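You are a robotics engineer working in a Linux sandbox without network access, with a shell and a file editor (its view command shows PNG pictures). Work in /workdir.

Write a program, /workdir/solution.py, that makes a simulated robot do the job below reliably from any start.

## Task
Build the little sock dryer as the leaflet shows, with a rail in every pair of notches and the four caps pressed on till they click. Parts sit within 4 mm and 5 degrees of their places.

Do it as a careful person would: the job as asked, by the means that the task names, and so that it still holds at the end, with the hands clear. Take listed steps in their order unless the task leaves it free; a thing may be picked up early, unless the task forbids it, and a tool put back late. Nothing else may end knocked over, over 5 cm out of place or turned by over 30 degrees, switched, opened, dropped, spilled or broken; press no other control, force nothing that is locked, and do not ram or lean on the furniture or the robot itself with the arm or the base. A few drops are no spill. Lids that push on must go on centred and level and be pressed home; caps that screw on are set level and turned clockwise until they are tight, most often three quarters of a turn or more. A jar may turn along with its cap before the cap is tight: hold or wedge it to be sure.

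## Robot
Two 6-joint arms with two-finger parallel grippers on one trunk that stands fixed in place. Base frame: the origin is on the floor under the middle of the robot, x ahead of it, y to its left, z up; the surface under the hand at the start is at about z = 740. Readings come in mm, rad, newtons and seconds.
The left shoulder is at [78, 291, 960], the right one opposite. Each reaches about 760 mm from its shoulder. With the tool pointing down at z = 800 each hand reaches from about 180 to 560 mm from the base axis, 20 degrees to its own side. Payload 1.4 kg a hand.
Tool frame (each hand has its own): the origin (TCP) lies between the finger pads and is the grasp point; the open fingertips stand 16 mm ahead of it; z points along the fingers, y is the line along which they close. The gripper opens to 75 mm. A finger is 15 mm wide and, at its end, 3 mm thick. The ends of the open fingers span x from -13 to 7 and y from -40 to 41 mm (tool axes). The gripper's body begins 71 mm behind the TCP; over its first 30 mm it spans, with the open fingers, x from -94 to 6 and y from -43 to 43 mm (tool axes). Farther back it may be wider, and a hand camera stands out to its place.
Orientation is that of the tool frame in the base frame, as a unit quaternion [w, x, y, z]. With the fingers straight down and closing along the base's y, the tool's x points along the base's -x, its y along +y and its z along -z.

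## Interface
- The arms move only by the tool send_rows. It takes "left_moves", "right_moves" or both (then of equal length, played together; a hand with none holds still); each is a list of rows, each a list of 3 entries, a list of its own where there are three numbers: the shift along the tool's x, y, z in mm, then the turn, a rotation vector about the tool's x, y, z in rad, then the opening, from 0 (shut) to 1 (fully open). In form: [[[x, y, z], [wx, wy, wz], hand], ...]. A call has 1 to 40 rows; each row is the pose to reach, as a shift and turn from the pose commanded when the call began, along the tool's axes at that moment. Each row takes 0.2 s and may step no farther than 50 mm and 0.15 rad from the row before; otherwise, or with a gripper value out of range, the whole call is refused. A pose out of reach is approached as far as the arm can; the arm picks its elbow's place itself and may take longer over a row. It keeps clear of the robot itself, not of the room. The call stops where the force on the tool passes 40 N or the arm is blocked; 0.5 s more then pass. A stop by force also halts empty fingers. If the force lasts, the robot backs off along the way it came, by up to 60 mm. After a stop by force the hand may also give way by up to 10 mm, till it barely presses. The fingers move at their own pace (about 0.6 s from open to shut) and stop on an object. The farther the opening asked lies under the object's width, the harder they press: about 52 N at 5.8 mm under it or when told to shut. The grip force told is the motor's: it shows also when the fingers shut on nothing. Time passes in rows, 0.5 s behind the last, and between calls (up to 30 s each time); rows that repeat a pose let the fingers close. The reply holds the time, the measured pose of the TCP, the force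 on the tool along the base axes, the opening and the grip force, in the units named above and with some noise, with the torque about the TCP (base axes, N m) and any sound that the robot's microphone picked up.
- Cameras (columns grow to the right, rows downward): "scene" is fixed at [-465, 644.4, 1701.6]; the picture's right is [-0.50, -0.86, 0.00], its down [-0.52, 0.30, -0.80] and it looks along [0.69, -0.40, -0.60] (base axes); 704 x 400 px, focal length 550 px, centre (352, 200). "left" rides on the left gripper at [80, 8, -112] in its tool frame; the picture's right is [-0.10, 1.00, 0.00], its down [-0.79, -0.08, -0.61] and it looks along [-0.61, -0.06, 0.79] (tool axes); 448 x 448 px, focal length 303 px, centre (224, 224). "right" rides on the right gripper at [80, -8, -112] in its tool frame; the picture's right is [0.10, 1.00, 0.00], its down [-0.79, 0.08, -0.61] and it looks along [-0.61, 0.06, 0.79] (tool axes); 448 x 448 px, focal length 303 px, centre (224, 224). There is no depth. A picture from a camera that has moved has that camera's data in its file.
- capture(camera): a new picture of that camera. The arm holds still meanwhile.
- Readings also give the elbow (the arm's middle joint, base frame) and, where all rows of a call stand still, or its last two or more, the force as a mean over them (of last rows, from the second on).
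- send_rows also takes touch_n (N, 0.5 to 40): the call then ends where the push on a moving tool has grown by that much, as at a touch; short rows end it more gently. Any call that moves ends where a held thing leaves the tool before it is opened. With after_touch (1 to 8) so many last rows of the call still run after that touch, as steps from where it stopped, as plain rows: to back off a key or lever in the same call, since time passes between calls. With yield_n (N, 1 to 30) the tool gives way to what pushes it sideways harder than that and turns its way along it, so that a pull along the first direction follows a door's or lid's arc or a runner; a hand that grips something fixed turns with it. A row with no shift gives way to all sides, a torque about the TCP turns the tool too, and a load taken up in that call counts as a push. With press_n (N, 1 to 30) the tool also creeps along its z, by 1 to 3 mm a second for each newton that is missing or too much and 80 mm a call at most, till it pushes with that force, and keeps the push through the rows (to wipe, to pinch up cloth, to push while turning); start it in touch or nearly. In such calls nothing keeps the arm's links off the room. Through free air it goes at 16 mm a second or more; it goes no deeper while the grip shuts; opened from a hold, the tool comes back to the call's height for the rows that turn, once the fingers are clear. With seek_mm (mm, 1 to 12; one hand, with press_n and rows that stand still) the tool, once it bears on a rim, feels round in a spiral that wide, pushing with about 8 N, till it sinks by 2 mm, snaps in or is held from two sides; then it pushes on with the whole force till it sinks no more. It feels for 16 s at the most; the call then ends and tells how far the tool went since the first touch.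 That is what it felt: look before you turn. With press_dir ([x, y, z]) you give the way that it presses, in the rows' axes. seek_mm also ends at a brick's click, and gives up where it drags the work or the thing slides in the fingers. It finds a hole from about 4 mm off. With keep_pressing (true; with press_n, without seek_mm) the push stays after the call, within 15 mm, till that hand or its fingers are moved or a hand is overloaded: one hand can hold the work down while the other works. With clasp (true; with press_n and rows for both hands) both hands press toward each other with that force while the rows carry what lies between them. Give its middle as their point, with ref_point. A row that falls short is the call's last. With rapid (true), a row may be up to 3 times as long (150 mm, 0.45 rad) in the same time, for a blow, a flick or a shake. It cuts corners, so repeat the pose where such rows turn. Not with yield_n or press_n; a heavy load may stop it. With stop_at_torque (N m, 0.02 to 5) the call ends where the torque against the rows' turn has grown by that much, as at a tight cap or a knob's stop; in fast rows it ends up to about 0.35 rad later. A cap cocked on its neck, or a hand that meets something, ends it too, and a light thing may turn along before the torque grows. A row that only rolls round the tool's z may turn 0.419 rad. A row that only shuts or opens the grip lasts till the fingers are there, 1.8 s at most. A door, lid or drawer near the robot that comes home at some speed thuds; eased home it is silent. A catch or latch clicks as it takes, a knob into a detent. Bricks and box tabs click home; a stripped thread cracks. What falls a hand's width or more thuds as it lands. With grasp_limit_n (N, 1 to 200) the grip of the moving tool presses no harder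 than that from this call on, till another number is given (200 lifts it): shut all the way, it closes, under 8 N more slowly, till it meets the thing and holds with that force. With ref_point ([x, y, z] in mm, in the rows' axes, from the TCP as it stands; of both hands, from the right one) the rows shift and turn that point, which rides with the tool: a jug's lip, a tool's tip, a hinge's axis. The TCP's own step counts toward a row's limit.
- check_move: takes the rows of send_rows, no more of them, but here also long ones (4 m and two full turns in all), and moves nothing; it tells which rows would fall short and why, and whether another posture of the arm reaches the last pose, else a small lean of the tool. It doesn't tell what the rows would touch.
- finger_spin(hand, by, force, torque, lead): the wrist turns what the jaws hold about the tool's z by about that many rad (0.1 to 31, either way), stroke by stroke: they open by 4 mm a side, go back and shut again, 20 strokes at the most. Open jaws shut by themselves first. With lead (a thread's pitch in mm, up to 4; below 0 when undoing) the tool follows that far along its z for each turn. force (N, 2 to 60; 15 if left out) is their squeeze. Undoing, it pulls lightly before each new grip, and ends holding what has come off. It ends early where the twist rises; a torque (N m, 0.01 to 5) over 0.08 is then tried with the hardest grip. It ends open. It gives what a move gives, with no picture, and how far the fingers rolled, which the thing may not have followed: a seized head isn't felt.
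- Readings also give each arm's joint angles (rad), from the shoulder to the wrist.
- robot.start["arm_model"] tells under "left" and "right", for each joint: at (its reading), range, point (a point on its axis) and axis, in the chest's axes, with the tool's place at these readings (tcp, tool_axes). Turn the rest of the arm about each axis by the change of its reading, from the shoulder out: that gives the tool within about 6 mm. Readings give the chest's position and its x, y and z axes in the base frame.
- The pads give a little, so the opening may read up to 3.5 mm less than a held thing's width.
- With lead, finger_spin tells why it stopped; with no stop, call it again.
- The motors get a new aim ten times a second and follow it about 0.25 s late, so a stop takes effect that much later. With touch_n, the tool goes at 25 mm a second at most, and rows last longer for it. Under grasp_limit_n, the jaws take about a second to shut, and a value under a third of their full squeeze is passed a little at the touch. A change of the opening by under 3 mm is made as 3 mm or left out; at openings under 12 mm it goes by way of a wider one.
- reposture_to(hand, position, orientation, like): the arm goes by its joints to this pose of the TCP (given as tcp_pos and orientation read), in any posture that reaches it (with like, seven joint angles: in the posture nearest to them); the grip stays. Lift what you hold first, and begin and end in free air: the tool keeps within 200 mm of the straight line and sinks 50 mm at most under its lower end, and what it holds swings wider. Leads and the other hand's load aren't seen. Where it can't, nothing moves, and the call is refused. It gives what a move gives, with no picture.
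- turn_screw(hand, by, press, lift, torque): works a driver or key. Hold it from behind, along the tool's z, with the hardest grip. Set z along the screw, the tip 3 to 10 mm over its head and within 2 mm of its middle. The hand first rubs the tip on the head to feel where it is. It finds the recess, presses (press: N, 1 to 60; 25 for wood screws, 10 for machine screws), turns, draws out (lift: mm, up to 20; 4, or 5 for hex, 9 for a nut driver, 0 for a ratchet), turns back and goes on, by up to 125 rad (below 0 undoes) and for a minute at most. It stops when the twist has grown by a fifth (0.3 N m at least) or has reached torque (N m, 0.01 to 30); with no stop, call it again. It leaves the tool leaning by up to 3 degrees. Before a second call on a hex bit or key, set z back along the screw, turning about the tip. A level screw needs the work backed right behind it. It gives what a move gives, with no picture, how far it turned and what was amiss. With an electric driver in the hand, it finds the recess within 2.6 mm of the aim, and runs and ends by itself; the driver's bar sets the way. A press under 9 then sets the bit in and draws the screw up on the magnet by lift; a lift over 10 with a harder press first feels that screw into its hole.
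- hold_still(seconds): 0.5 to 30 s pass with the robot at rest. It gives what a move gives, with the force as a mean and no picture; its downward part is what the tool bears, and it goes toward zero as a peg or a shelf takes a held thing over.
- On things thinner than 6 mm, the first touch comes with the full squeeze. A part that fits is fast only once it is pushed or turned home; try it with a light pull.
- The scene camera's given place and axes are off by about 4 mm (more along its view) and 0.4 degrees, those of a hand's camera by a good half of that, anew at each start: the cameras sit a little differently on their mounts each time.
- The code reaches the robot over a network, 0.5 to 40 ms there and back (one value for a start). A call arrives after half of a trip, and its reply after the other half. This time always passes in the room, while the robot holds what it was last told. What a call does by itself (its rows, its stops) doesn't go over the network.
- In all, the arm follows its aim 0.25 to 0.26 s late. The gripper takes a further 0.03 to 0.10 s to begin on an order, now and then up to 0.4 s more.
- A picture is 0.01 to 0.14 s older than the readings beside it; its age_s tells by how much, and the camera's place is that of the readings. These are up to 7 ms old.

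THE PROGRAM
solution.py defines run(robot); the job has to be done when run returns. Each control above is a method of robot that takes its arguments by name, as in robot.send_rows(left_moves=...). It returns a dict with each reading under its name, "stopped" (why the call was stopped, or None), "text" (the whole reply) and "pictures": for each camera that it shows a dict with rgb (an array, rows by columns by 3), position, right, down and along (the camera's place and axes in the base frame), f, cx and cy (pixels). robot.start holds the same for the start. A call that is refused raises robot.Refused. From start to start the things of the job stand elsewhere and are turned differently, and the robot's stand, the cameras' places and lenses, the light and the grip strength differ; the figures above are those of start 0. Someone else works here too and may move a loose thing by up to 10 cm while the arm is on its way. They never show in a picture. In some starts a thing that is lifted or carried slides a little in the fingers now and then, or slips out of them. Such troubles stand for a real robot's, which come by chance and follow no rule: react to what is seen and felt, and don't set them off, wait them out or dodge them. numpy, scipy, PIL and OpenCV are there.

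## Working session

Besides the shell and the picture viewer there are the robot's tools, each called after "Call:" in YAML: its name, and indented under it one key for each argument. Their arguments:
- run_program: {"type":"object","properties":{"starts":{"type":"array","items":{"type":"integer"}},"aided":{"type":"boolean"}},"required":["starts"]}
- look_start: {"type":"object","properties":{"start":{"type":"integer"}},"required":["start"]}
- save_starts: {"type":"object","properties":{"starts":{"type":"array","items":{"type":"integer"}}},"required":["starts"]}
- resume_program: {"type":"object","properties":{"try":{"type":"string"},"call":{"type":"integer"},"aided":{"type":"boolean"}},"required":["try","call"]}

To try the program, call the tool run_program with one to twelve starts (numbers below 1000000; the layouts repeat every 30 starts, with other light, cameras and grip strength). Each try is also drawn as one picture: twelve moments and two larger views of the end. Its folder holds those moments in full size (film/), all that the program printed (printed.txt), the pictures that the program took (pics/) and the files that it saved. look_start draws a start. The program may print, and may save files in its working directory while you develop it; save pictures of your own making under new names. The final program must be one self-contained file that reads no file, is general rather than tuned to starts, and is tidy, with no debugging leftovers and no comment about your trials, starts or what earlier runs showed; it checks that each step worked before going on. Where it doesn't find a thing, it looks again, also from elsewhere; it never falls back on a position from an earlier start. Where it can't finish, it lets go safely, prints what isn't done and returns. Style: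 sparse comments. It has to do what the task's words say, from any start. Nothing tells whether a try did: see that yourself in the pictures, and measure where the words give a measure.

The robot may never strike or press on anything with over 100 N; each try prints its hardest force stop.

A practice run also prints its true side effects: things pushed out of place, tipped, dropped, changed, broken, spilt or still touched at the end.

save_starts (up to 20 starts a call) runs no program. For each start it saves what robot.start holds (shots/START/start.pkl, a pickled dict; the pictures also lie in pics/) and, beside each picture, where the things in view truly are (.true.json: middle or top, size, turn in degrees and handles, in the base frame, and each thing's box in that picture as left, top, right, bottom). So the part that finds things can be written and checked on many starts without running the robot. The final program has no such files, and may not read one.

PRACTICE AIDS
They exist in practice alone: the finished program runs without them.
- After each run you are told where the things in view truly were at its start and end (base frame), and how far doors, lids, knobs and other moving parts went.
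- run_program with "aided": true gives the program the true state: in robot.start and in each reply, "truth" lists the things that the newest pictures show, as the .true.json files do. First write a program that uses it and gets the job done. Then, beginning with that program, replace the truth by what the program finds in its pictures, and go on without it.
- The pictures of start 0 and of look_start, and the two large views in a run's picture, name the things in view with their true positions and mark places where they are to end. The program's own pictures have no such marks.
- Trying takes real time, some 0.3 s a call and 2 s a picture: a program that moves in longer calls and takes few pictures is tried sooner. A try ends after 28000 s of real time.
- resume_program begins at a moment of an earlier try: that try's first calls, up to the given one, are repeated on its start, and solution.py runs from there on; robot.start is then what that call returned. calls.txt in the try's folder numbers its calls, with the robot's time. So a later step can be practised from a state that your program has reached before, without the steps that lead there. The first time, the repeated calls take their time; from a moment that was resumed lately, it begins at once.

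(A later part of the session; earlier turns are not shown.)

```bash
cd /workdir && cat src/d_view.py src/e_arm.py
```

```text
# ---------------------------------------------------------------- seeing shapes in pictures

class Lens:
    """A camera at a pose; enough to tell what it would see."""

    def __init__(self, pose, f, centre, screens=()):
        self.pose, self.f, self.centre = pose, f, centre
        self.screens = list(screens)

    def pixels(self, points):
        return points[..., :2] / np.maximum(points[..., 2:], 1) * self.f + self.centre

    def framed(self, points, border=4):
        return (np.abs(self.pixels(points) - self.centre) < self.centre - border).all(-1) & (points[..., 2] > 20)

    def hidden(self, points, scene):
        """Which points (camera frame) lie behind a solid of the scene, a list of (world pose, shape)."""
        out = np.zeros(len(points), bool)
        flat, reach = points[:, :2] / points[:, 2:], 1 - 0.3 / norm(points)
        for pose, shape in list(scene) + self.screens:
            pose = inv(self.pose) @ pose
            corners = apply(pose, shape.corners)
            corners[:, :2] /= np.maximum(corners[:, 2:], 1)
            low, high = (f.reduceat(corners, shape.starts)[:, None] for f in (np.minimum, np.maximum))
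            maybe = ((flat > low[..., :2]) & (flat < high[..., :2])).all(-1) & (points[:, 2] > low[..., 2]) & (high[..., 2] > 1)
            for k in np.flatnonzero(maybe.any(1)):
                i = np.flatnonzero(maybe[k] & ~out)
                normals = shape.solids[k].normals @ pose[:3, :3].T
                slope = points[i] @ normals.T
                t = (shape.solids[k].offsets + normals @ pose[:3, 3] - 0.12) / np.where(slope == 0, 1e-9, slope)
                enter, leave = np.where(slope < 0, t, 0).max(1), np.where(slope >= 0, t, 1).min(1)
                out[i[enter < np.minimum(leave, reach[i])]] = True
        return out

    def outlines(self, things, scene, most=260):
        """The visible edges of each (world pose, shape) of things."""
        found = []
        for pose, shape in things:
            pose = inv(self.pose) @ pose
            eye = shape.points - inv(pose)[:3, 3]
            a, b = (eye * shape.normal_a).sum(1) < 0, (eye * shape.normal_b).sum(1) < 0
            i = np.flatnonzero((a != b) | (a & b & shape.crease))
            i = i[self.framed(apply(pose, shape.points[i]))]
            share = max(len(i) / (2 * most), 1)
            i = i[(np.arange(int(len(i) / share)) * share).astype(int)]
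            found.append((pose, shape, i, a != b, share))
        points = [apply(pose, shape.points[i]) for pose, shape, i, _, _ in found]
        masks = np.split(self.hidden(np.vstack(points), scene), np.cumsum([len(p) for p in points])[:-1])
        return [Outline(self, pose, shape, i[~mask], rim[i[~mask]], share) for (pose, shape, i, rim, share), mask in zip(found, masks)]


class View(Lens):
    def __init__(self, picture):
        u, _, v = np.linalg.svd(np.c_[picture["right"], picture["down"], picture["along"]])
        pose = shift_by(picture["position"])
        pose[:3, :3] = u @ v
        super().__init__(pose, picture["f"], np.array([picture["cx"], picture["cy"]]) - 0.5)
        self.rgb = np.asarray(picture["rgb"])
        soft = cv2.GaussianBlur(self.rgb.astype(np.float32), (0, 0), 0.6)
        self.linear = cv2.GaussianBlur((self.rgb.astype(np.float32) / 255) ** 2.2, (0, 0), 0.6)
        self.root = np.sqrt(soft + 4)
        logs = np.log(soft + 8)
        grey = np.median(logs[-108:-48, 100:-100], (0, 1))  # the gripper's body
        r, g, b = np.moveaxis(logs - grey, -1, 0)
        tint = b - (r + g) / 2
        self.layers = np.dstack([np.clip((tint - 0.14) / 0.26, 0, 1), np.minimum(r, b) / 0.3,
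                                 np.clip((-tint - 0.1) / 0.15, 0, 1) * (r - g < 0.35),
                                 np.clip((0.8 - np.maximum(r, b)) / 0.45, 0, 1)]).astype(np.float32)
        self.blurs = {}

    def blurred(self, sigma):
        if sigma not in self.blurs:
            self.blurs[sigma] = cv2.GaussianBlur(self.layers, (0, 0), sigma)
        return self.blurs[sigma]


def sample(image, uv):
    return cv2.remap(image, np.ascontiguousarray(uv, np.float32), None, cv2.INTER_LINEAR, borderMode=cv2.BORDER_REPLICATE)


class Outline:
    """Edge points of one shape as one camera sees them. Poses are in the camera's frame."""

    def __init__(self, view, pose, shape, index, silhouette, share):
        self.view, self.silhouette, self.shape = view, silhouette, shape
        self.points, self.colour = shape.points[index], shape.colour[index]
        seen, turn = apply(pose, self.points), pose[:3, :3].T
        plane = np.cross(seen, shape.steps[index] @ turn)
        outward = (plane * ((shape.normal_a[index] + shape.normal_b[index]) @ turn)).sum(1) >= 0
        self.normals = unit(plane[:, :2]) * np.where(outward, 1, -1)[:, None]
        self.weights = np.minimum(norm(plane[:, :2]) / seen[:, 2] ** 2 * view.f / 4, 1) * share
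        self.length = 4 * self.weights[silhouette].sum()
        self.match = 0.0

    def slopes(self, pose):
        """Pixels by which the edges move outward for a small twist of the shape."""
        seen = apply(pose, self.points)
        ray = np.c_[self.normals, -(self.normals * seen[:, :2]).sum(1) / seen[:, 2]] * self.view.f / seen[:, 2:]
        ray = ray @ pose[:3, :3]
        return np.c_[ray, np.cross(self.points, ray)]

    def spread(self, pose, cov):
        slopes = self.slopes(pose)
        return np.sqrt(np.percentile(((slopes @ cov) * slopes).sum(1), 85))

    def contrast(self, poses, blur, most=110):
        """For each pose, the summed step into the shape's colour across its silhouette, in pixels of outline."""
        i = np.flatnonzero(self.silhouette)
        i = i[::len(i) // most + 1]
        if not len(i):
            return np.zeros(len(poses))
        uv, image = self.view.pixels(apply(poses, self.points[i])), self.view.blurred(blur)
        offset = self.normals[i] * (blur + 0.4)
        step = (sample(image, uv - offset) - sample(image, uv + offset))[:, np.arange(len(i)), self.colour[i]]
        return np.clip(step, -0.4, 1) @ self.weights[i] * self.length / self.weights[i].sum()

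    def search(self, uv, reach):
        """Outward distance to the likeliest edge, and its strength."""
        view, rows = self.view, np.arange(len(uv))
        s = np.arange(-np.ceil(reach) - 2, np.ceil(reach) + 2.1, 0.5)
        line = uv[:, None] + s[:, None] * self.normals[:, None]
        root, layers = sample(view.root, line), sample(view.layers, line)
        own = layers[rows, :, self.colour]
        slope = norm(root[:, 4:-2] - root[:, 2:-4])
        inner, outer = own[:, :-6], own[:, 6:]
        white, rim = (self.colour == WHITE)[:, None], self.silhouette[:, None]
        tinted = np.where(white, 1 - layers[:, :-6, [BLUE, WOOD]].max(-1), np.maximum(inner, outer * ~rim))
        score = np.minimum(slope, 2.5) * (0.1 + tinted) * np.where(rim, 0.35 + np.clip(inner - outer, -0.2, 1), 1)
        score = (score * np.exp(-(s[3:-3] / reach) ** 2))[:, 1:-1] * ((slope[:, 1:-1] >= slope[:, :-2]) & (slope[:, 1:-1] > slope[:, 2:]))
        best = score.argmax(1) + 1
        steps = np.diff(sample(view.linear, line)[rows[:, None], best[:, None] + np.arange(-1, 8)], axis=1)
        mass = np.maximum((steps * (steps[:, 3] + steps[:, 4])[:, None]).sum(2), 0) ** 2
        fine = 0.5 * mass @ (np.arange(8) - 3.5) / (mass.sum(1) + 1e-14)
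        self.tinted = tinted[:, tinted.shape[1] // 2] > 0.3
        return s[3 + best] + fine, slope[rows, best] * (score.max(1) > 0) * (tinted[rows, best] > 0.2)

    def evidence(self, pose, reach):
        """Information matrix and vector for the twist that would put the shape onto its edges."""
        offset, strength = self.search(self.view.pixels(apply(pose, self.points)), reach)
        found = strength > 0.45
        hit = found & (np.abs(offset) < 0.9)
        counted = self.weights * self.silhouette
        self.match = counted @ hit / (counted @ np.where(hit | ~self.tinted, 1, 0.5) + 1e-9)
        return self.information(pose, found / (1 + (offset / max(0.45, reach / 2 - 0.6)) ** 2), offset)

    def information(self, pose, trust=1.0, offset=0.0):
        """Allows for outlines that look a little shifted or swollen, and for faults of the model."""
        rows = np.c_[self.slopes(pose), self.normals, self.silhouette, np.zeros(len(self.points)) + offset]
        m = rows.T @ (rows * (self.weights * trust / 0.6 ** 2)[:, None])
        m = m - m[:, 6:9] @ np.linalg.solve(m[6:9, 6:9] + np.diag([0.1, 0.1, 0.2] ** np.array(-2.0)), m[6:9])
        about = adjoint(shift_by(self.shape.middle))
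        slack = about @ np.diag([0.12] * 3 + [0.12 / self.shape.size] * 3) ** 2 @ about.T
        softer = np.linalg.inv(np.eye(6) + m[:6, :6] @ slack)
        return softer @ m[:6, :6], softer @ m[:6, 9]


def draw(cov, count):
    values, vectors = np.linalg.eigh(cov)
    return RNG.normal(size=(count, len(cov))) * np.sqrt(np.maximum(values, 0)) @ vectors.T


def align(shape, pose, cov, views, scene, count=500):
    """Coarse search for the world pose at which the silhouette has most contrast in the views."""
    for level in range(7):
        if level in (0, 2, 4):
            outlines = [v.outlines([(pose, shape)], scene + [(pose, shape)], 120)[0] for v in views]
            outlines = [o for o in outlines if o.length > 15]
        if not outlines:
            break
        spreads = [o.spread(inv(o.view.pose) @ pose, cov) for o in outlines]
        if max(spreads) < 0.7:
            break
        poses = pose @ twist(draw(cov, count) * np.linspace(0, 1.4, count)[:, None] ** 0.3)
        blurs = [min((0.8, 1.5, 2.5, 4, 6), key=lambda b: abs(b - s / 3.5)) for s in spreads]
        pose = poses[np.argmax(sum(o.contrast(inv(o.view.pose) @ poses, b) for o, b in zip(outlines, blurs)))]
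        cov = cov * 0.22
    return pose


def fit(shape, guess, cov, views, scene, count=500):
    """Pose of one shape from several views of known pose: pose, share and length of the outline that is matched."""
    pose = align(shape, guess, cov, views, scene, count)
    prior = np.linalg.inv(cov + 1e-10 * np.eye(6))
    for step, reach in enumerate((4, 3, 3, 2, 2, 2)):
        if step in (0, 3):
            outlines = [v.outlines([(pose, shape)], scene + [(pose, shape)], 150)[0] for v in views]
            outlines = [o for o in outlines if o.length > 15]
            if not outlines:
                return pose, 0.0, 0.0
        info, pull = map(sum, zip(*[o.evidence(inv(o.view.pose) @ pose, reach) for o in outlines]))
        pose = pose @ twist(np.linalg.solve(info + prior, pull + prior @ untwist(inv(pose) @ guess)))
    matched = sum(o.match * o.length for o in outlines)
    return pose, matched / sum(o.length for o in outlines), matched
# ---------------------------------------------------------------- the arms: errors and motion

class Trouble(Exception):
    """A step did not go as planned; the caller may look again and retry."""


class Estimate:
    """One Gaussian over the arms' errors and the parts' poses."""

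    def __init__(self):
        self.mean, self.cov = np.zeros(0), np.zeros((0, 0))

    def add(self, mean, sigma):
        slot = slice(len(self.mean), len(self.mean) + len(mean))
        self.mean = np.r_[self.mean, mean]
        self.cov = np.pad(self.cov, (0, len(mean)))
        self.cov[slot, slot] = np.diag(np.square(sigma))
        return slot

    def drop_last(self, count):
        self.mean, self.cov = self.mean[:-count], self.cov[:-count, :-count]

    def fade(self, slot, keep, noise):
        self.mean[slot] *= keep
        self.cov[slot] *= keep
        self.cov[:, slot] *= keep
        self.cov[slot, slot] += noise

    def gain(self, slopes, info):
        """Kalman gain, to be applied to an information vector."""
        across = self.cov @ slopes.T
        return across @ np.linalg.inv(np.eye(len(info)) + info @ slopes @ across)

    def absorb(self, slopes, info, pull=None):
        gain = self.gain(slopes, info)
        if pull is not None:
            self.mean += gain @ pull
        self.cov -= gain @ info @ slopes @ self.cov
        self.cov = (self.cov + self.cov.T) / 2


STIFFNESS = np.array([80, 80, 80, 10, 10, 10]) * 1e3  # N mm / rad
FRICTION_LAG = np.array([6, 19, 16, 15, 14, 11]) * 1e-3
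STEP_NOISE = np.array([1.3, 3, 3, 2.8, 2.2, 2.5]) * 1e-3
MASSES = ((1, (0, 0, 132), 1.4), (2, (125, 0, 50), 1.0), (3, (35, 0, -50), 0.46), (4, (0, 0, -25), 0.4), (5, (0, 0, -80), 0.7))
JOINT_TWISTS = 6 * np.arange(6) + 9 + np.array(AXES)
SUBSETS = (np.arange(1, 64)[:, None] >> np.arange(6)) % 2 == 1


def gravity_torque(f):
    torque = np.zeros(6)
    for k, centre, mass in MASSES:
        moments = np.cross(apply(f[k], centre) - f[:k + 1, :3, 3], [0, 0, -9.81e-3 * mass])
        torque[:k + 1] += (moments * f[np.arange(k + 1), :3, AXES[:k + 1]]).sum(1)
    return torque


def pose_error(have, want):
    """Shift and turn, in world axes, that take one pose to another."""
    return np.r_[want[:3, 3] - have[:3, 3], have[:3, :3] @ untwist(inv(have) @ want)[3:]]


def damped_solve(slopes, error):
    scale = np.array([1, 1, 1, 150, 150, 150.0])
    a = slopes * scale[:, None]
    return np.linalg.solve(a.T @ a + 25 * np.eye(6), a.T @ (error * scale))


def lever_weights(tool, points, vertical, turn):
    """Maps a pose error at the TCP to the errors (mm) that matter: those of some points, and the turn."""
    rows = [np.diag([1, 1, vertical]) @ np.c_[np.eye(3), np.cross(p - tool[:3, 3], np.eye(3))] for p in points]
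    return np.vstack([np.vstack(rows) / np.sqrt(len(rows)), np.c_[np.zeros((3, 3)), turn * np.eye(3)]])


class Arm:
    """Drives one arm by its joints and tells where its tool truly is."""

    def __init__(self, robot, hand, estimate):
        self.robot, self.hand, self.estimate = robot, hand, estimate
        links = np.tile([0.9] * 3 + [0.003] * 3, 7)
        links[:3] = 3
        links[JOINT_TWISTS] = 0.01, 0.012, 0.015, 0.02, 0.025, 0.06
        # link faults, backlash, sag under gravity, what is left over in this posture, the camera's mount
        mean = np.r_[np.zeros(42), np.array([-2.4, -1, -0.3, -0.8, -1.1, -0.6, 0, 0.7, 1, 6, 0, 0]) * 1e-3, np.zeros(12)]
        sigma = np.r_[links, np.array([0.8] * 6 + [0, 0.4, 0.8, 2, 2, 0] + [1.8] * 6) * 1e-3, [2.2] * 3, [0.004] * 3]
        self.slot = estimate.add(mean, sigma)
        self.leftover, self.mount_fault = (slice(self.slot.start + k, self.slot.start + k + 6) for k in (54, 60))
        self.slack, self.lag = np.zeros(6), np.tile(FRICTION_LAG, (2, 1))
        self.opening, self.load, self.synced = 75.0, None, False
        self.q = self.command = self.joints(robot.start)
        self.note(robot.start)
        view = View(robot.start["pictures"][hand])
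        self.mount, self.f, self.centre = inv(fk(hand, self.q)) @ view.pose, view.f, view.centre

    def joints(self, reply):
        """Motor angles, sharpened with the finer reading of the tool's pose."""
        r, s = reply[self.hand + "_joint angles"], SIDE[self.hand]
        q = np.array([-s * r[0], r[1], r[3] - PI / 2, r[4] - PI / 2, s * (r[5] - PI / 2), s * r[6]])
        tool = shift_by(reply[self.hand + "_tcp_pos"])
        tool[:3, :3] = Rotation.from_quat(np.roll(reply[self.hand + "_orientation"], -1)).as_matrix()
        scale = np.array([0.01] * 3 + [1] * 3)
        a = jacobian(self.hand, q) * scale[:, None]
        return q + np.linalg.solve(a.T @ a + np.eye(6), a.T @ (pose_error(fk(self.hand, q), tool) * scale))

    def note(self, reply):
        q = self.joints(reply)
        step, lead = q - self.q, self.command - q
        slack = np.clip(self.slack + np.where(np.abs(step) > 8e-4, step, 0) / 0.0025, -1, 1)
        slack = np.where((np.abs(lead) > 0.5 * FRICTION_LAG) & (np.abs(step) > 0.01), np.sign(lead), slack)
        keep = np.exp(-max(norm(step) - 0.002, 0) / 0.35)
        noise = 0.0018 ** 2 * (1 - keep ** 2) + (np.array([5, 2, 2, 2, 2, 2]) * 1e-4 * (slack - self.slack)) ** 2
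        self.estimate.fade(self.leftover, keep, np.diag(noise + 1e-8))
        self.q, self.slack = q, slack
        self.gap, self.force = reply[self.hand + "_finger_gap"], np.array(reply[self.hand + "_contact_force"])

    def locate(self, q=None):
        """True pose of the tool, and its slopes against the estimate."""
        q = self.q if q is None else q
        x = self.estimate.mean[self.slot]
        features = np.array([self.slack, gravity_torque(frames(self.hand, q)), np.ones(6)])
        faults = x[:42].copy()
        faults[JOINT_TWISTS] += (x[42:60].reshape(3, 6) * features).sum(0)
        faults = twist(faults.reshape(7, 6))
        chain = [shift(*ROOT[self.hand]) @ faults[0]]
        for j in range(6):
            chain.append(chain[-1] @ LINKS[j] @ rot(AXES[j], q[j]) @ faults[j + 1])
        tool = chain[-1] @ FLANGE
        links = np.hstack([adjoint(m) for m in inv(tool) @ np.array(chain)])
        slopes = np.zeros((6, len(self.estimate.mean)))
        slopes[:, self.slot] = np.hstack([links] + [links[:, JOINT_TWISTS] * f for f in features] + [np.zeros((6, 6))])
        return tool, slopes

    @property
    def pose(self):
        return self.locate()[0]

    def locate_camera(self, q=None):
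        tool, slopes = self.locate(q)
        mount = self.mount @ twist(self.estimate.mean[self.mount_fault])
        slopes = adjoint(inv(mount)) @ slopes
        slopes[:, self.mount_fault] = np.eye(6)
        return tool @ mount, slopes

    def bias(self, q):
        """What a faultless arm would have to add to the motor angles q to stand as this one does."""
        return damped_solve(jacobian(self.hand, q), pose_error(fk(self.hand, q), self.locate(q)[0]))

    @property
    def posture(self):
        return self.q + self.bias(self.q)

    def motors(self, postures):
        postures = np.array(postures)
        ends = [self.bias(q - self.bias(q)) for q in postures[[0, -1]]]
        return postures - np.linspace(ends[0], ends[1], len(postures))

    def call(self, control, **arguments):
        try:
            reply = getattr(self.robot, control)(**arguments)
        except self.robot.Refused as refusal:
            self.command, self.synced = self.q, False
            raise Trouble(f"the {self.hand} arm was refused a move ({refusal})")
        self.note(reply)
        dbg_reply(reply)
        return reply

    def sync(self):
        """Makes the pose that the robot commands known again."""
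        tool, self.command = fk(self.hand, self.q), self.q
        orientation = np.roll(Rotation.from_matrix(tool[:3, :3]).as_quat(), 1)
        self.call("reposture_to", hand=self.hand, position=tool[:3, 3].tolist(), orientation=orientation.tolist())
        self.synced = True

    def send(self, commands):
        """Plays motor commands as rows."""
        rows = [self.command]
        for command in np.clip(commands, LOWEST, HIGHEST):
            step = untwist(inv(fk(self.hand, rows[-1])) @ fk(self.hand, command))
            rows += list(np.linspace(rows[-1], command, int(max(norm(step[:3]) / 46, norm(step[3:]) / 0.14)) + 2)[1:])
        for k in range(1, len(rows), 40):
            chunk = np.array(rows[k:k + 40])
            moves = [[m[:3].tolist(), m[3:].tolist(), self.opening / 75]
                     for m in untwist(inv(fk(self.hand, self.command)) @ fk(self.hand, chunk))]
            self.command = chunk[-1]
            reply = self.call("send_rows", **{self.hand + "_moves": moves})
            if reply["stopped"] or any(key.startswith(self.hand + " hand out of reach") for key in reply):
                self.command, self.synced = self.q, False
                raise Trouble(f"the {self.hand} arm was stopped ({reply['stopped'] or 'out of reach'})")

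    def lead(self, way):
        return (self.lag[0] - self.lag[1]) / 2 + way * (self.lag[0] + self.lag[1]) / 2

    def follow(self, goals, push=None, hold=1):
        """Takes the motors through the goals, leading each by its friction; push adds to the last command."""
        commands, last, way, run = [], self.q, np.zeros(6), np.zeros(6)
        for goal in goals:
            step = np.where(np.abs(goal - last) > 0.0015, goal - last, 0)
            run = np.where(step * way < 0, 0, run) + np.abs(step)
            way, last = np.where(step == 0, way, np.sign(step)), last + step
            commands.append(last + self.lead(way))
        if push is not None:
            commands += list(np.linspace(commands[-1], commands[-1] + push, int(np.abs(push).max() / 0.1) + 2)[1:])
        self.send(commands + commands[-1:] * hold)
        if push is None:
            for side, sign in enumerate((1, -1)):
                seen = np.clip(sign * (self.command - self.q), 0.2 * FRICTION_LAG, 2 * FRICTION_LAG)
                self.lag[side] += 0.6 * (seen - self.lag[side]) * (way == sign)

    def glide(self, tool, pace=8.0, push=None):
        """Moves the tool along a straight line."""
        start = self.pose
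        step = untwist(inv(start) @ tool)
        count = int(max(norm(step[:3]) / pace, norm(step[3:]) / 0.05)) + 1
        line = ik(self.hand, between(start, tool, count))
        if not reachable(line).all():
            raise Trouble(f"the {self.hand} arm cannot reach along its way")
        motors = self.motors(line)
        self.follow((motors + np.linspace(self.q - motors[0], 0, count + 1))[1:], push)

    def give(self, point, force):
        """How far beyond the motors the command has to lie for a force at a point."""
        return force @ jacobian(self.hand, self.posture, point)[:3] / STIFFNESS

    def nudge(self, tool, weights):
        """One small correction by those joints that promise the least error in spite of their stick and slip."""
        a, b = weights @ jacobian(self.hand, self.posture), weights @ pose_error(self.pose, tool)
        some = a * SUBSETS[:, None, :]
        steps = np.linalg.solve(np.swapaxes(some, 1, 2) @ some + 100 * np.eye(6), (b @ some)[..., None])[..., 0]
        scatter = np.where(SUBSETS, STEP_NOISE + np.maximum(0.003 - np.abs(steps), 0), 0)
        cost = norm(steps @ a.T - b) ** 2 + scatter ** 2 @ norm(a.T) ** 2
        self.follow([self.q + steps[cost.argmin()]])

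    def settle(self, tool, weights, within, tries=6):
        """Corrects until the weighted error is small; returns what is left."""
        for attempt in range(tries + 1):
            error = norm(weights @ pose_error(self.pose, tool))
            if error < within * (1 + 0.08 * attempt) or attempt == tries:
                return error
            self.nudge(tool, weights)

    def set_opening(self, opening):
        if abs(opening - self.opening) > 1:
            self.opening = opening
            self.send([self.command] * 2)
```

```bash
cd /workdir && cat src/f_world.py src/g_plan.py
```

```text
# ---------------------------------------------------------------- where the parts are

def spread_about(point, shifts, turns):
    """Covariance of a part's twist for independent shifts of, and turns about, one of its points."""
    about = adjoint(shift_by(point))
    return about @ np.diag(np.r_[np.broadcast_to(shifts, 3), np.broadcast_to(turns, 3) * DEG] ** 2.0) @ about.T


class Part:
    """A thing whose pose is kept relative to its parent: the table (None), an arm or another part."""

    def __init__(self, kind, estimate):
        self.kind, self.shape, self.estimate = kind, SHAPES[kind], estimate
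        self.slot = estimate.add(np.zeros(6), np.zeros(6))
        self.parent, self.local, self.known = None, np.eye(4), False
        self.seat, self.match, self.seen = None, None, 0.0
        self.shunned = np.zeros(1)

    def locate(self):
        local = self.local @ twist(self.estimate.mean[self.slot])
        slopes = np.zeros((6, len(self.estimate.mean)))
        if self.parent is not None:
            pose, slopes = self.parent.locate()
            local, slopes = pose @ local, adjoint(inv(local)) @ slopes
        slopes[:, self.slot] += np.eye(6)
        return local, slopes

    @property
    def pose(self):
        local = self.local @ twist(self.estimate.mean[self.slot])
        return local if self.parent is None else self.parent.pose @ local

    @property
    def middle(self):
        return apply(self.pose, self.shape.middle)

    def fold(self):
        self.local = self.local @ twist(self.estimate.mean[self.slot])
        self.estimate.mean[self.slot] = 0

    def put(self, parent, local, cov):
        self.parent, self.local, self.known = parent, local, True
        self.estimate.fade(self.slot, 0, cov)

    def loosen(self, cov):
        self.estimate.cov[self.slot, self.slot] += cov

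    def attach(self, parent):
        """Hands the part to another parent; its pose and the doubt about it stay."""
        local, slopes = self.locate()
        if parent is not None:
            pose, parent_slopes = parent.locate()
            local = inv(pose) @ local
            slopes = slopes - adjoint(inv(local)) @ parent_slopes
        self.parent, self.local = parent, local
        self.estimate.mean[self.slot] = 0
        cov = self.estimate.cov
        cov[self.slot] = slopes @ cov
        cov[:, self.slot] = cov @ slopes.T


def relative(locate_a, locate_b):
    """Pose of b in a's frame, and the slopes of its twist."""
    (a, slopes_a), (b, slopes_b) = locate_a, locate_b
    pose = inv(a) @ b
    return pose, slopes_b - adjoint(inv(pose)) @ slopes_a


def stacked(evidence):
    """Joins (slopes, information, pull) of several parts."""
    slopes, infos, pulls = zip(*evidence)
    return np.vstack(slopes), block_diag(*infos), np.concatenate(pulls)


# kept clear, in the board's frame: the low things beside the board and the tall ones behind the parts
SURROUNDINGS = [block(-300, 300, -500, -85, -20, 115), block(245, 700, 330, 1200, -20, 290)]


class World:
    GOOD_MATCH = 0.5

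    def __init__(self, robot):
        self.robot, self.estimate = robot, Estimate()
        self.arms = {hand: Arm(robot, hand, self.estimate) for hand in HANDS}
        counts = {"base": 1, "board": 1, "tray": 1, "upright": 4, "wide": 2, "narrow": 2, "rail": 8, "cap": 4}
        self.parts = [Part(kind, self.estimate) for kind, count in counts.items() for _ in range(count)]
        self.base, self.board, self.tray = self.parts[:3]
        self.front_edge = 300.0

    def of_kind(self, *kinds):
        return [p for p in self.parts if p.kind in kinds]

    def scene(self, without=()):
        return [(p.pose, p.shape) for p in self.parts if p.known and p not in without]

    def blocks(self, without=(), table=True):
        out = [block(-2000, 2000, -2000, 2000, TABLE - 100, TABLE)] * table
        if self.board.known:
            out += moved(self.board.pose, SURROUNDINGS)
        for part in self.parts:
            if part.known and part not in without:
                out += moved(part.pose, part.shape.blocks)
        return out

    def on_table(self, points, margin):
        return points[..., 0] > self.front_edge + margin

    def screens(self, arm, q=None):
        other = self.arms[OTHER[arm.hand]]
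        links = arm_blocks(other.hand, other.posture, other.gap)[:6]
        return [(arm.locate(q)[0], hand_shape(arm.gap)), (other.pose, hand_shape(other.gap)),
                (np.eye(4), block_shape(links[:4] + links[5:] + ROBOT_BLOCKS[:1]))]

    def picture(self, arm):
        view = View(self.robot.capture(camera=arm.hand)["pictures"][arm.hand])
        nudge = damped_solve(jacobian(arm.hand, arm.q), pose_error(fk(arm.hand, arm.q), view.pose @ inv(arm.mount)))
        arm.q = arm.q + nudge
        view.pose, view.screens = arm.locate_camera()[0], self.screens(arm)
        return view

    def observe(self, arm, view=None, ignore=()):
        """Takes a picture and corrects the estimate with every known part that it shows."""
        view = view or self.picture(arm)
        for part in self.parts:
            part.match, part.seen = None, 0.0
        parts = [p for p in self.parts if p.known and p not in ignore]
        start = self.estimate.mean.copy()
        for _ in range(3):
            evidence = self.converge(arm, view, parts, start)
            doubtful = [p for p in evidence if p.match < self.GOOD_MATCH]
            parts = [p for p in evidence if p not in doubtful]
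            if all(np.trace(slopes.T @ info @ slopes @ self.estimate.cov) < 1 for slopes, info, _ in map(evidence.get, doubtful)):
                break
            self.estimate.mean = start.copy()
        self.estimate.mean = start
        if parts:
            self.estimate.absorb(*stacked(map(evidence.get, parts)))
        for part in self.parts:
            part.fold()
        view.pose, view.screens = arm.locate_camera()[0], self.screens(arm)
        dbg_view(self, arm, view)
        return view

    def calibrate_mount(self, arm, view):
        """Finds the open fingertips in a picture, and so where the camera sits on the hand."""
        tips = Part("fingertips", self.estimate)
        tips.put(arm, np.eye(4), spread_about((0, 0, 10), 0.2, 0.1))
        bare = copy.copy(view)
        bare.screens = []
        evidence = self.converge(arm, bare, [tips], start := self.estimate.mean.copy())
        self.estimate.mean = start
        if evidence and tips.match > 0.55:
            self.estimate.absorb(*evidence[tips])
        dbg("mount", arm.hand, tips.match, self.estimate.mean[arm.mount_fault][:3])
        self.estimate.drop_last(6)

    def in_view(self, arm, view, parts):
        view.pose = arm.locate_camera()[0]
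        view.screens[:1] = [(arm.pose, shape) for _, shape in view.screens[:1]]
        outlines = view.outlines([(p.pose, p.shape) for p in parts], self.scene()) if parts else []
        return {p: o for p, o in zip(parts, outlines) if o.length > 30}

    def converge(self, arm, view, parts, start):
        est = self.estimate
        outlines, hints, cov = self.in_view(arm, view, parts), [], est.cov
        for part in sorted(outlines, key=lambda p: -outlines[p].length * (1 + (p.shape.colour == BLUE).mean())):
            pose, slopes = relative(arm.locate_camera(), part.locate())
            if outlines[part].spread(pose, slopes @ cov @ slopes.T) > 2.0:
                self.in_view(arm, view, [])
                found = align(part.shape, part.pose, slopes @ cov @ slopes.T, [view], self.scene([part]))
                info = outlines[part].information(pose, 0.05)[0]
                hints.append((slopes, info, info @ (untwist(inv(part.pose) @ found) + slopes @ (est.mean - start))))
                slopes, info, pull = stacked(hints)
                gain = est.gain(slopes, info)
                est.mean, cov = start + gain @ pull, est.cov - gain @ info @ slopes @ est.cov
        evidence = {}
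        for step, reach in enumerate((5, 4, 3, 2, 2)):
            if step == 3 or (step == 0 and hints):
                outlines = self.in_view(arm, view, parts)
            camera, evidence = arm.locate_camera(), {}
            for part, outline in outlines.items():
                pose, slopes = relative(camera, part.locate())
                info, pull = outline.evidence(pose, reach)
                evidence[part] = slopes, info, pull + info @ slopes @ (est.mean - start)
                part.match, part.seen = outline.match, outline.length
            if evidence:
                slopes, info, pull = stacked(evidence.values())
                est.mean = start + est.gain(slopes, info) @ pull
        return evidence
# ---------------------------------------------------------------- grips, seats and plans

def degrees(first, last, step):
    return np.arange(first, last + step / 2, step) * DEG


def pinch(point, closing, pitches, depths):
    """Tool poses that close along the y of the frame closing and have a point so deep between the pads."""
    return np.array([shift(*point) @ closing @ rot(1, pitch) @ DOWN @ rot(2, flip) @ shift(2.5, 0, -depth)
                     for pitch in pitches for depth in depths for flip in (0, PI)])


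class Grips:
    """The ways to hold one kind of part, and the turns (twins) that leave the part as it is."""

    def __init__(self, kind, twins, families):
        rows = [(tool, width, width + room, cost + extra)
                for tools, width, rooms, cost in families for tool in tools for room, extra in zip(rooms, (0, 3))]
        tools, width, opening, cost = map(np.array, zip(*rows))
        space, first = Space("left", SHAPES[kind].blocks), len(ROBOT_BLOCKS)
        keep = np.flatnonzero(space.finger_distance(tools, width + 1, first) > -0.3)
        for back in (0, 8, 20, 40):
            poses = tools[keep] @ shift(z=-back)
            body = np.min([space.distance(c, poses, first) for c in space.clusters[2:5]], 0)
            keep = keep[(space.finger_distance(poses, opening[keep], first) > 0.7) & (body > 12)]
        standoff, left = np.zeros(len(tools)), keep
        for back in range(24, 73, 8):
            standoff[left] = back
            left = left[space.finger_distance(tools[left] @ shift(z=-back), width[left], first) < 13]
        keep = np.setdiff1d(keep, left)
        self.tools, self.width, self.opening, self.cost, self.standoff = (a[keep] for a in (tools, width, opening, cost, standoff))
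        self.twins = twins


def arm_grips(kind):
    level, across, along = np.eye(4), rot(0, PI / 2), rot(2, PI / 2)
    spots = {"wide": (57, 78, 98), "narrow": (54, 64)}[kind]
    teeth = {"wide": ((77.5, 26.2), (104.2, 9.6)), "narrow": ((69.2, 9.6),)}[kind]
    families = [(pinch((x, 0, z), level, degrees(-90, 90, 6), (8,)), 12, (18, 9), x / 40 + z / 10) for x in spots for z in (10, 17)]
    families += [(pinch((x, 0, 13), across, degrees(0, 350, 10), (5, 10)), 26, (16, 8), 1 + x / 40) for x in spots]
    families += [(pinch((x, 0, z), along, degrees(-130, 130, 6.5), (8, 12)), width, (4.6,), 9 + z / 10)
                 for x, width in teeth for z in (19, 22, 25)]
    return Grips(kind, rot(2, np.array([0, PI])), families)


def all_grips():
    level, rolls = np.eye(4), degrees(0, 345, 15)
    upright = [(pinch((0, 0, z), level, degrees(0, 170, 10), (depth,)), 16 if z < 115 else 13 if z < 215 else 10, (24,), cost + depth / 6)
               for z, cost in ((90, 1), (135, 0), (165, 0), (198, 0), (232, 1), (242, 2)) for depth in (2, 11)]
    rail = [(pinch((x, 0, 0), level, degrees(-48, 48, 12), (depth,))[::2], 8, (16,), x / 25 + depth / 6)
            for x in (0, 40, 80) for depth in (6, 12)]
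    cap = [(pinch((0, 0, z), level, degrees(0, 150, 10), (depth,)), 18, (16, 7), cost)
           for z, depth, cost in ((10, 7, 0), (10, 10, 0.5), (12, 10, 1.5), (8, 10, 1.5), (10, 12.5, 2.5))]
    base = [(pinch((x, 0, 9.1), level, degrees(-45, 45, 15), (10,)), 12, (20,), abs(x) / 20) for x in (-60, 0, 60)]
    base += [(pinch((x, y, 33), rot(2, turn), degrees(-45, 45, 15), (10,)), 24.7, (16,), 6)
             for x in (-FOOT_X, FOOT_X) for y in (-SOCKET_Y, SOCKET_Y) for turn in degrees(0, 160, 20)]
    return {"upright": Grips("upright", rot(2, rolls), upright), "cap": Grips("cap", rot(2, rolls), cap),
            "rail": Grips("rail", np.concatenate([rot(0, rolls), rot(0, rolls) @ rot(2, PI)]), rail),
            "base": Grips("base", level[None], base), "wide": arm_grips("wide"), "narrow": arm_grips("narrow")}


GRIPS = all_grips()
LYING = rot(1, PI / 2)
RESTS = {"base": [np.eye(4)], "rail": [shift(z=6.3)], "upright": [shift(-125, 0, 8) @ rot(1, PI / 2 + 0.004)],
         "cap": [np.eye(4), shift(-10, 0, CAP_RADIUS) @ LYING, shift(z=CAP_HEIGHT) @ rot(1, PI)]}
RESTS["wide"] = RESTS["narrow"] = [np.eye(4), shift(0, 13, 11.4) @ rot(0, PI / 2), shift(z=ARM_HEIGHT) @ rot(0, PI)]
RELAY_RESTS = {kind: rests[:2] for kind, rests in RESTS.items()}
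RELAY_RESTS["cap"] += [shift(z=12) @ rot(1, pitch * DEG) @ shift(z=-10) for pitch in (15, 110)]


class Seat:
    """Where a part belongs: its key points meet points of one or two holders, coming down their z."""

    def __init__(self, kind, holders, keys, entry, force, above=None):
        self.kind, self.holders, self.keys = kind, holders, np.array(keys, float)
        self.entry, self.force, self.above = entry, force, above or entry + 22
        self.part = None

    def points(self, height):
        return np.array([apply(holder.pose, np.add(point, (0, 0, height))) for holder, point in self.holders])

    def pose(self, height=0.0):
        points, pose = self.points(height), self.holders[0][0].pose.copy()
        if len(points) == 2:
            x = unit(points[1] - points[0])
            y = unit(np.cross(pose[:3, 2] + self.holders[1][0].pose[:3, 2], x))
            pose[:3, :3] = np.c_[x, y, np.cross(x, y)]
        pose[:3, 3] = points.mean(0) - pose[:3, :3] @ self.keys.mean(0)
        return pose

    def height(self, part):
        return apply(inv(self.pose()) @ part.pose, self.keys.mean(0))[2] - self.keys[:, 2].mean()

    def misfit(self, part):
        """A part's shift along and across the seat, its height, and in degrees its turn and lean."""
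        height = self.height(part)
        pose = inv(self.pose(height)) @ part.pose
        offset = apply(pose, self.keys.mean(0)) - self.keys.mean(0)
        turn = wrap(heading(pose), PI) * (len(self.keys) == 2)
        lean = np.arcsin(abs(pose[2, 0])) if self.kind == "rail" else np.arccos(min(pose[2, 2], 1))
        return np.array([offset[0], offset[1], height, turn / DEG, lean / DEG])


class Spot:
    """A place on the table or the board where a part can be put down."""
    entry, above, force, holders = 0.0, 35.0, 0.0, ()

    def __init__(self, kind, pose):
        self.kind, self.final = kind, pose

    def pose(self, height=0.0):
        return shift(z=height) @ self.final


def rate(space, kind, pose, carried, force=0.0, some=None):
    """Cost of each twin and grip to take or leave a part at a pose and hold it at the poses carried; inf where it fails."""
    grips = GRIPS[kind]
    shape = len(grips.twins), len(grips.tools)
    t, g = np.nonzero(np.ones(shape, bool) if some is None else np.broadcast_to(some, shape))
    tools, cost = grips.twins[t] @ grips.tools[g], np.zeros(len(t))
    stages = [(pose, back, grips.opening) for back in (0, 1, 0.4)] + [(at, 0, grips.width) for at in carried[::-1]]
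    for solid in (False, True):
        for k, (at, back, gap) in enumerate(stages):
            if not len(t):
                break
            q = ik(space.hand, at @ tools @ shift(z=-back * grips.standoff[g]), 0.06)
            good = reachable(q)
            if solid:
                fingers, rest, _ = space.clearances(q, gap[g]).T
                good = (fingers > 0.5) & (rest > 5)
                limit = np.minimum(q - LOWEST, HIGHEST - q).min(1)
                cost = cost + (0.5 * np.maximum(4 - fingers, 0) + 0.25 * np.maximum(18 - rest, 0) + 6 * np.maximum(0.25 - limit, 0)
                               + 3 * np.maximum(-0.65 - q[:, 2], 0) + 0.4 * q[:, 4] ** 2) * 3 / len(stages)
                if k == 0:
                    cost += force / 25 * (jacobian(space.hand, q)[:, 2] ** 2 / STIFFNESS).sum(1)
            t, g, tools, cost = t[good], g[good], tools[good], cost[good]
    out = np.full(shape, np.inf)
    out[t, g] = cost
    return out


def lift_of(part):
    return 52.0 if part.kind == "upright" and part.pose[2, 2] > 0.9 else 30.0


class Move:
    """One pick and place by one hand."""

    def __init__(self, hand, part, seat, taking, leaving):
        grips = GRIPS[part.kind]
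        costs = taking.min(0) + leaving.min(0) + grips.cost + part.shunned
        self.hand, self.part, self.seat, self.index = hand, part, seat, costs.argmin()
        self.cost = costs[self.index]
        self.from_twin, self.to_twin = (grips.twins[c[:, self.index].argmin()] for c in (taking, leaving))
        self.grip, self.width = grips.tools[self.index], grips.width[self.index]
        self.opening, self.standoff = grips.opening[self.index], grips.standoff[self.index]


def cheapest(moves):
    return min((m for m in moves if m.cost < np.inf), key=lambda m: m.cost, default=None)


class Planner:
    RELAY_COST = 9.0

    def __init__(self, world):
        self.world = world

    def spaces(self, part):
        blocks = self.world.blocks([part])
        return {hand: Space(hand, blocks + arm_blocks(other, PARKED[other], 75.0), horizon=18.0) for hand, other in OTHER.items()}

    def takings(self, part, spaces):
        return {hand: rate(spaces[hand], part.kind, part.pose, [shift(z=lift_of(part)) @ part.pose]) for hand in HANDS}

    @staticmethod
    def leaving(space, seat, taking=None):
        some = None if taking is None else np.isfinite(taking).any(0)
        heights = np.linspace(0, seat.above, int(seat.above / 45) + 2)[1:]
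        return rate(space, seat.kind, seat.pose(), [seat.pose(h) for h in heights], seat.force, some)

    def direct(self, parts, seat):
        moves = []
        for part in parts:
            spaces = self.spaces(part)
            for hand, taking in self.takings(part, spaces).items():
                moves.append(Move(hand, part, seat, taking, self.leaving(spaces[hand], seat, taking)))
        return cheapest(moves)

    def spots(self, part, count, rests, room=14.0):
        """Free places, at random, for a part."""
        world, shape = self.world, part.shape
        places = np.c_[RNG.uniform((200, -450), (620, 500), (count, 2)), np.full(count, TABLE)]
        poses = shift_by(places) @ rot(2, RNG.uniform(-PI, PI, count)) @ np.array(rests)[RNG.integers(len(rests), size=count)]
        poses = poses[world.on_table(apply(poses, shape.balls[:, :3]), 18).all(1)]
        on_board = apply(inv(world.board.pose) @ poses, shape.balls[:, :3])
        raised = (np.abs(on_board[..., :2] - (0, 95)) < (145, 110)).all((1, 2))
        poses = shift(z=BOARD_TOP * raised) @ poses
        others = world.blocks([part, world.board], table=False) + moved(world.board.pose, world.board.shape.blocks[1:])
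        plate = moved(world.board.pose, world.board.shape.blocks[:1])
        apart = [Space("left", blocks, horizon=room + 1).distance(Cluster(6, shape.balls), poses) > room for blocks in (others, plate)]
        return [Spot(part.kind, pose) for pose in poses[apart[0] & (apart[1] | raised)]]

    def relay(self, part, seat, tries):
        """The first of two moves that bring a part to its seat by way of the table."""
        spaces = self.spaces(part)
        takings = {hand: t for hand, t in self.takings(part, spaces).items() if np.isfinite(t).any()}
        leavings = {hand: self.leaving(spaces[hand], seat) for hand in HANDS}
        moves = []
        for spot in self.spots(part, 30 * tries, RELAY_RESTS[part.kind])[:tries]:
            first = cheapest(Move(hand, part, spot, t, self.leaving(spaces[hand], spot, t)) for hand, t in takings.items())
            if first:
                then = cheapest(Move(hand, part, seat, self.leaving(spaces[hand], spot, t), t) for hand, t in leavings.items())
                first.cost += self.RELAY_COST + (then.cost if then else 200 + 20 * (1 - spot.final[2, 2]))
                moves.append(first)
        return cheapest(moves)

    def plan(self, parts, seat):
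        best = self.direct(parts, seat)
        for tries in (60, 200):
            if best is None or best.cost > (16 if tries == 60 else 200):
                nearest = sorted(parts, key=lambda p: p.shunned.sum())[:2]
                best = cheapest([m for m in [best] + [self.relay(p, seat, tries) for p in nearest] if m])
        return best

    def building_site(self):
        """The move that slides the base to where both hands work best, or None if it stands well enough."""
        world, base = self.world, self.world.base
        builder, helper = (min(HANDS, key=lambda hand: norm(ROOT[hand] - p.middle)) for p in (world.board, world.tray))

        def awkwardness(pose):
            feet = apply(pose, [(-FOOT_X, 0, 0), (FOOT_X, 0, 0)])[:, :2] - ROOT[builder][:2]
            askew = np.abs(unit(feet) @ pose[:2, 0])
            return (((np.maximum(norm(feet) + 130 * askew ** 2 - 450, 0) + np.maximum(380 - norm(feet), 0)) / 60) ** 2).sum() + (
                max(norm(pose[:2, 3] - ROOT[helper][:2]) - 440, 0) / 40) ** 2

        spaces, balls, now = self.spaces(base), Cluster(6, base.shape.balls), awkwardness(base.pose)
        around = Space("left", world.blocks([base], table=False), horizon=12.0)
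        least, moves = around.distance(balls, base.pose[None])[0] - 0.5, []
        for spot in sorted(self.spots(base, 20000, RESTS["base"]), key=lambda s: awkwardness(s.final)):
            if len(moves) >= 20 or awkwardness(spot.final) > now - 1:
                break
            way = between(base.pose, spot.final, 12)
            if abs(untwist(inv(way[0]) @ way[-1])[5]) < 100 * DEG and around.distance(balls, way).min() > least:
                for hand, space in spaces.items():
                    taking = rate(space, "base", base.pose, way[3::3])
                    move = Move(hand, base, spot, taking, rate(space, "base", spot.final, [], 0, np.isfinite(taking)))
                    move.cost = 0.1 * move.cost + awkwardness(spot.final)
                    moves += [move] * int(move.cost < np.inf)
        return cheapest(moves)


def leaflet(world):
    """The seats, step by step; those of a step follow from the parts that went in before."""
    def far_first(seats, source):
        root = min(ROOT.values(), key=lambda r: norm(r - source.middle))
        return sorted(seats, key=lambda seat: -norm(seat.pose()[:3, 3] - root))

    def arms(kind):
        keys, entry = [(-SOCKET_Y, 0, 0), (SOCKET_Y, 0, 0)], UPRIGHT_LENGTH - SHOULDER[kind]
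        return [Seat(kind, [(s.part, (0, 0, SHOULDER[kind])) for s in pair], keys, entry, 12) for pair in (sockets[:2], sockets[2:])]

    def rails(pair):
        a, b = (s.part for s in pair)
        way, tops = np.sign(a.pose[:3, 0] @ b.pose[:3, 0]), UPRIGHT_LENGTH - SHOULDER[a.kind]
        return [Seat("rail", [(a, (x, 0, NOTCH_FLOOR + 4)), (b, (way * x, 0, NOTCH_FLOOR + 4))], [(-FOOT_X, 0, 0), (FOOT_X, 0, 0)],
                     ARM_HEIGHT - NOTCH_FLOOR, 10, tops + 15 if x == 0 else None) for x in NOTCHES[a.kind]]

    sockets = [Seat("upright", [(world.base, (x, y, SOCKET_FLOOR))], [(0, 0, 0)], SOCKET_TOP - SOCKET_FLOOR, 14)
               for x in (-FOOT_X, FOOT_X) for y in (-SOCKET_Y, SOCKET_Y)]
    yield from far_first(sockets, world.board)
    wide = arms("wide")
    yield from far_first(wide, world.board)
    yield from far_first(rails(wide), world.tray)
    narrow = arms("narrow")
    yield from far_first(narrow, world.board)
    yield from far_first([Seat("cap", [(s.part, (0, 0, UPRIGHT_LENGTH - CAP_DEPTH))], [(0, 0, 0)], CAP_DEPTH, 30) for s in sockets], world.board)
    yield from far_first(rails(narrow), world.tray)
```

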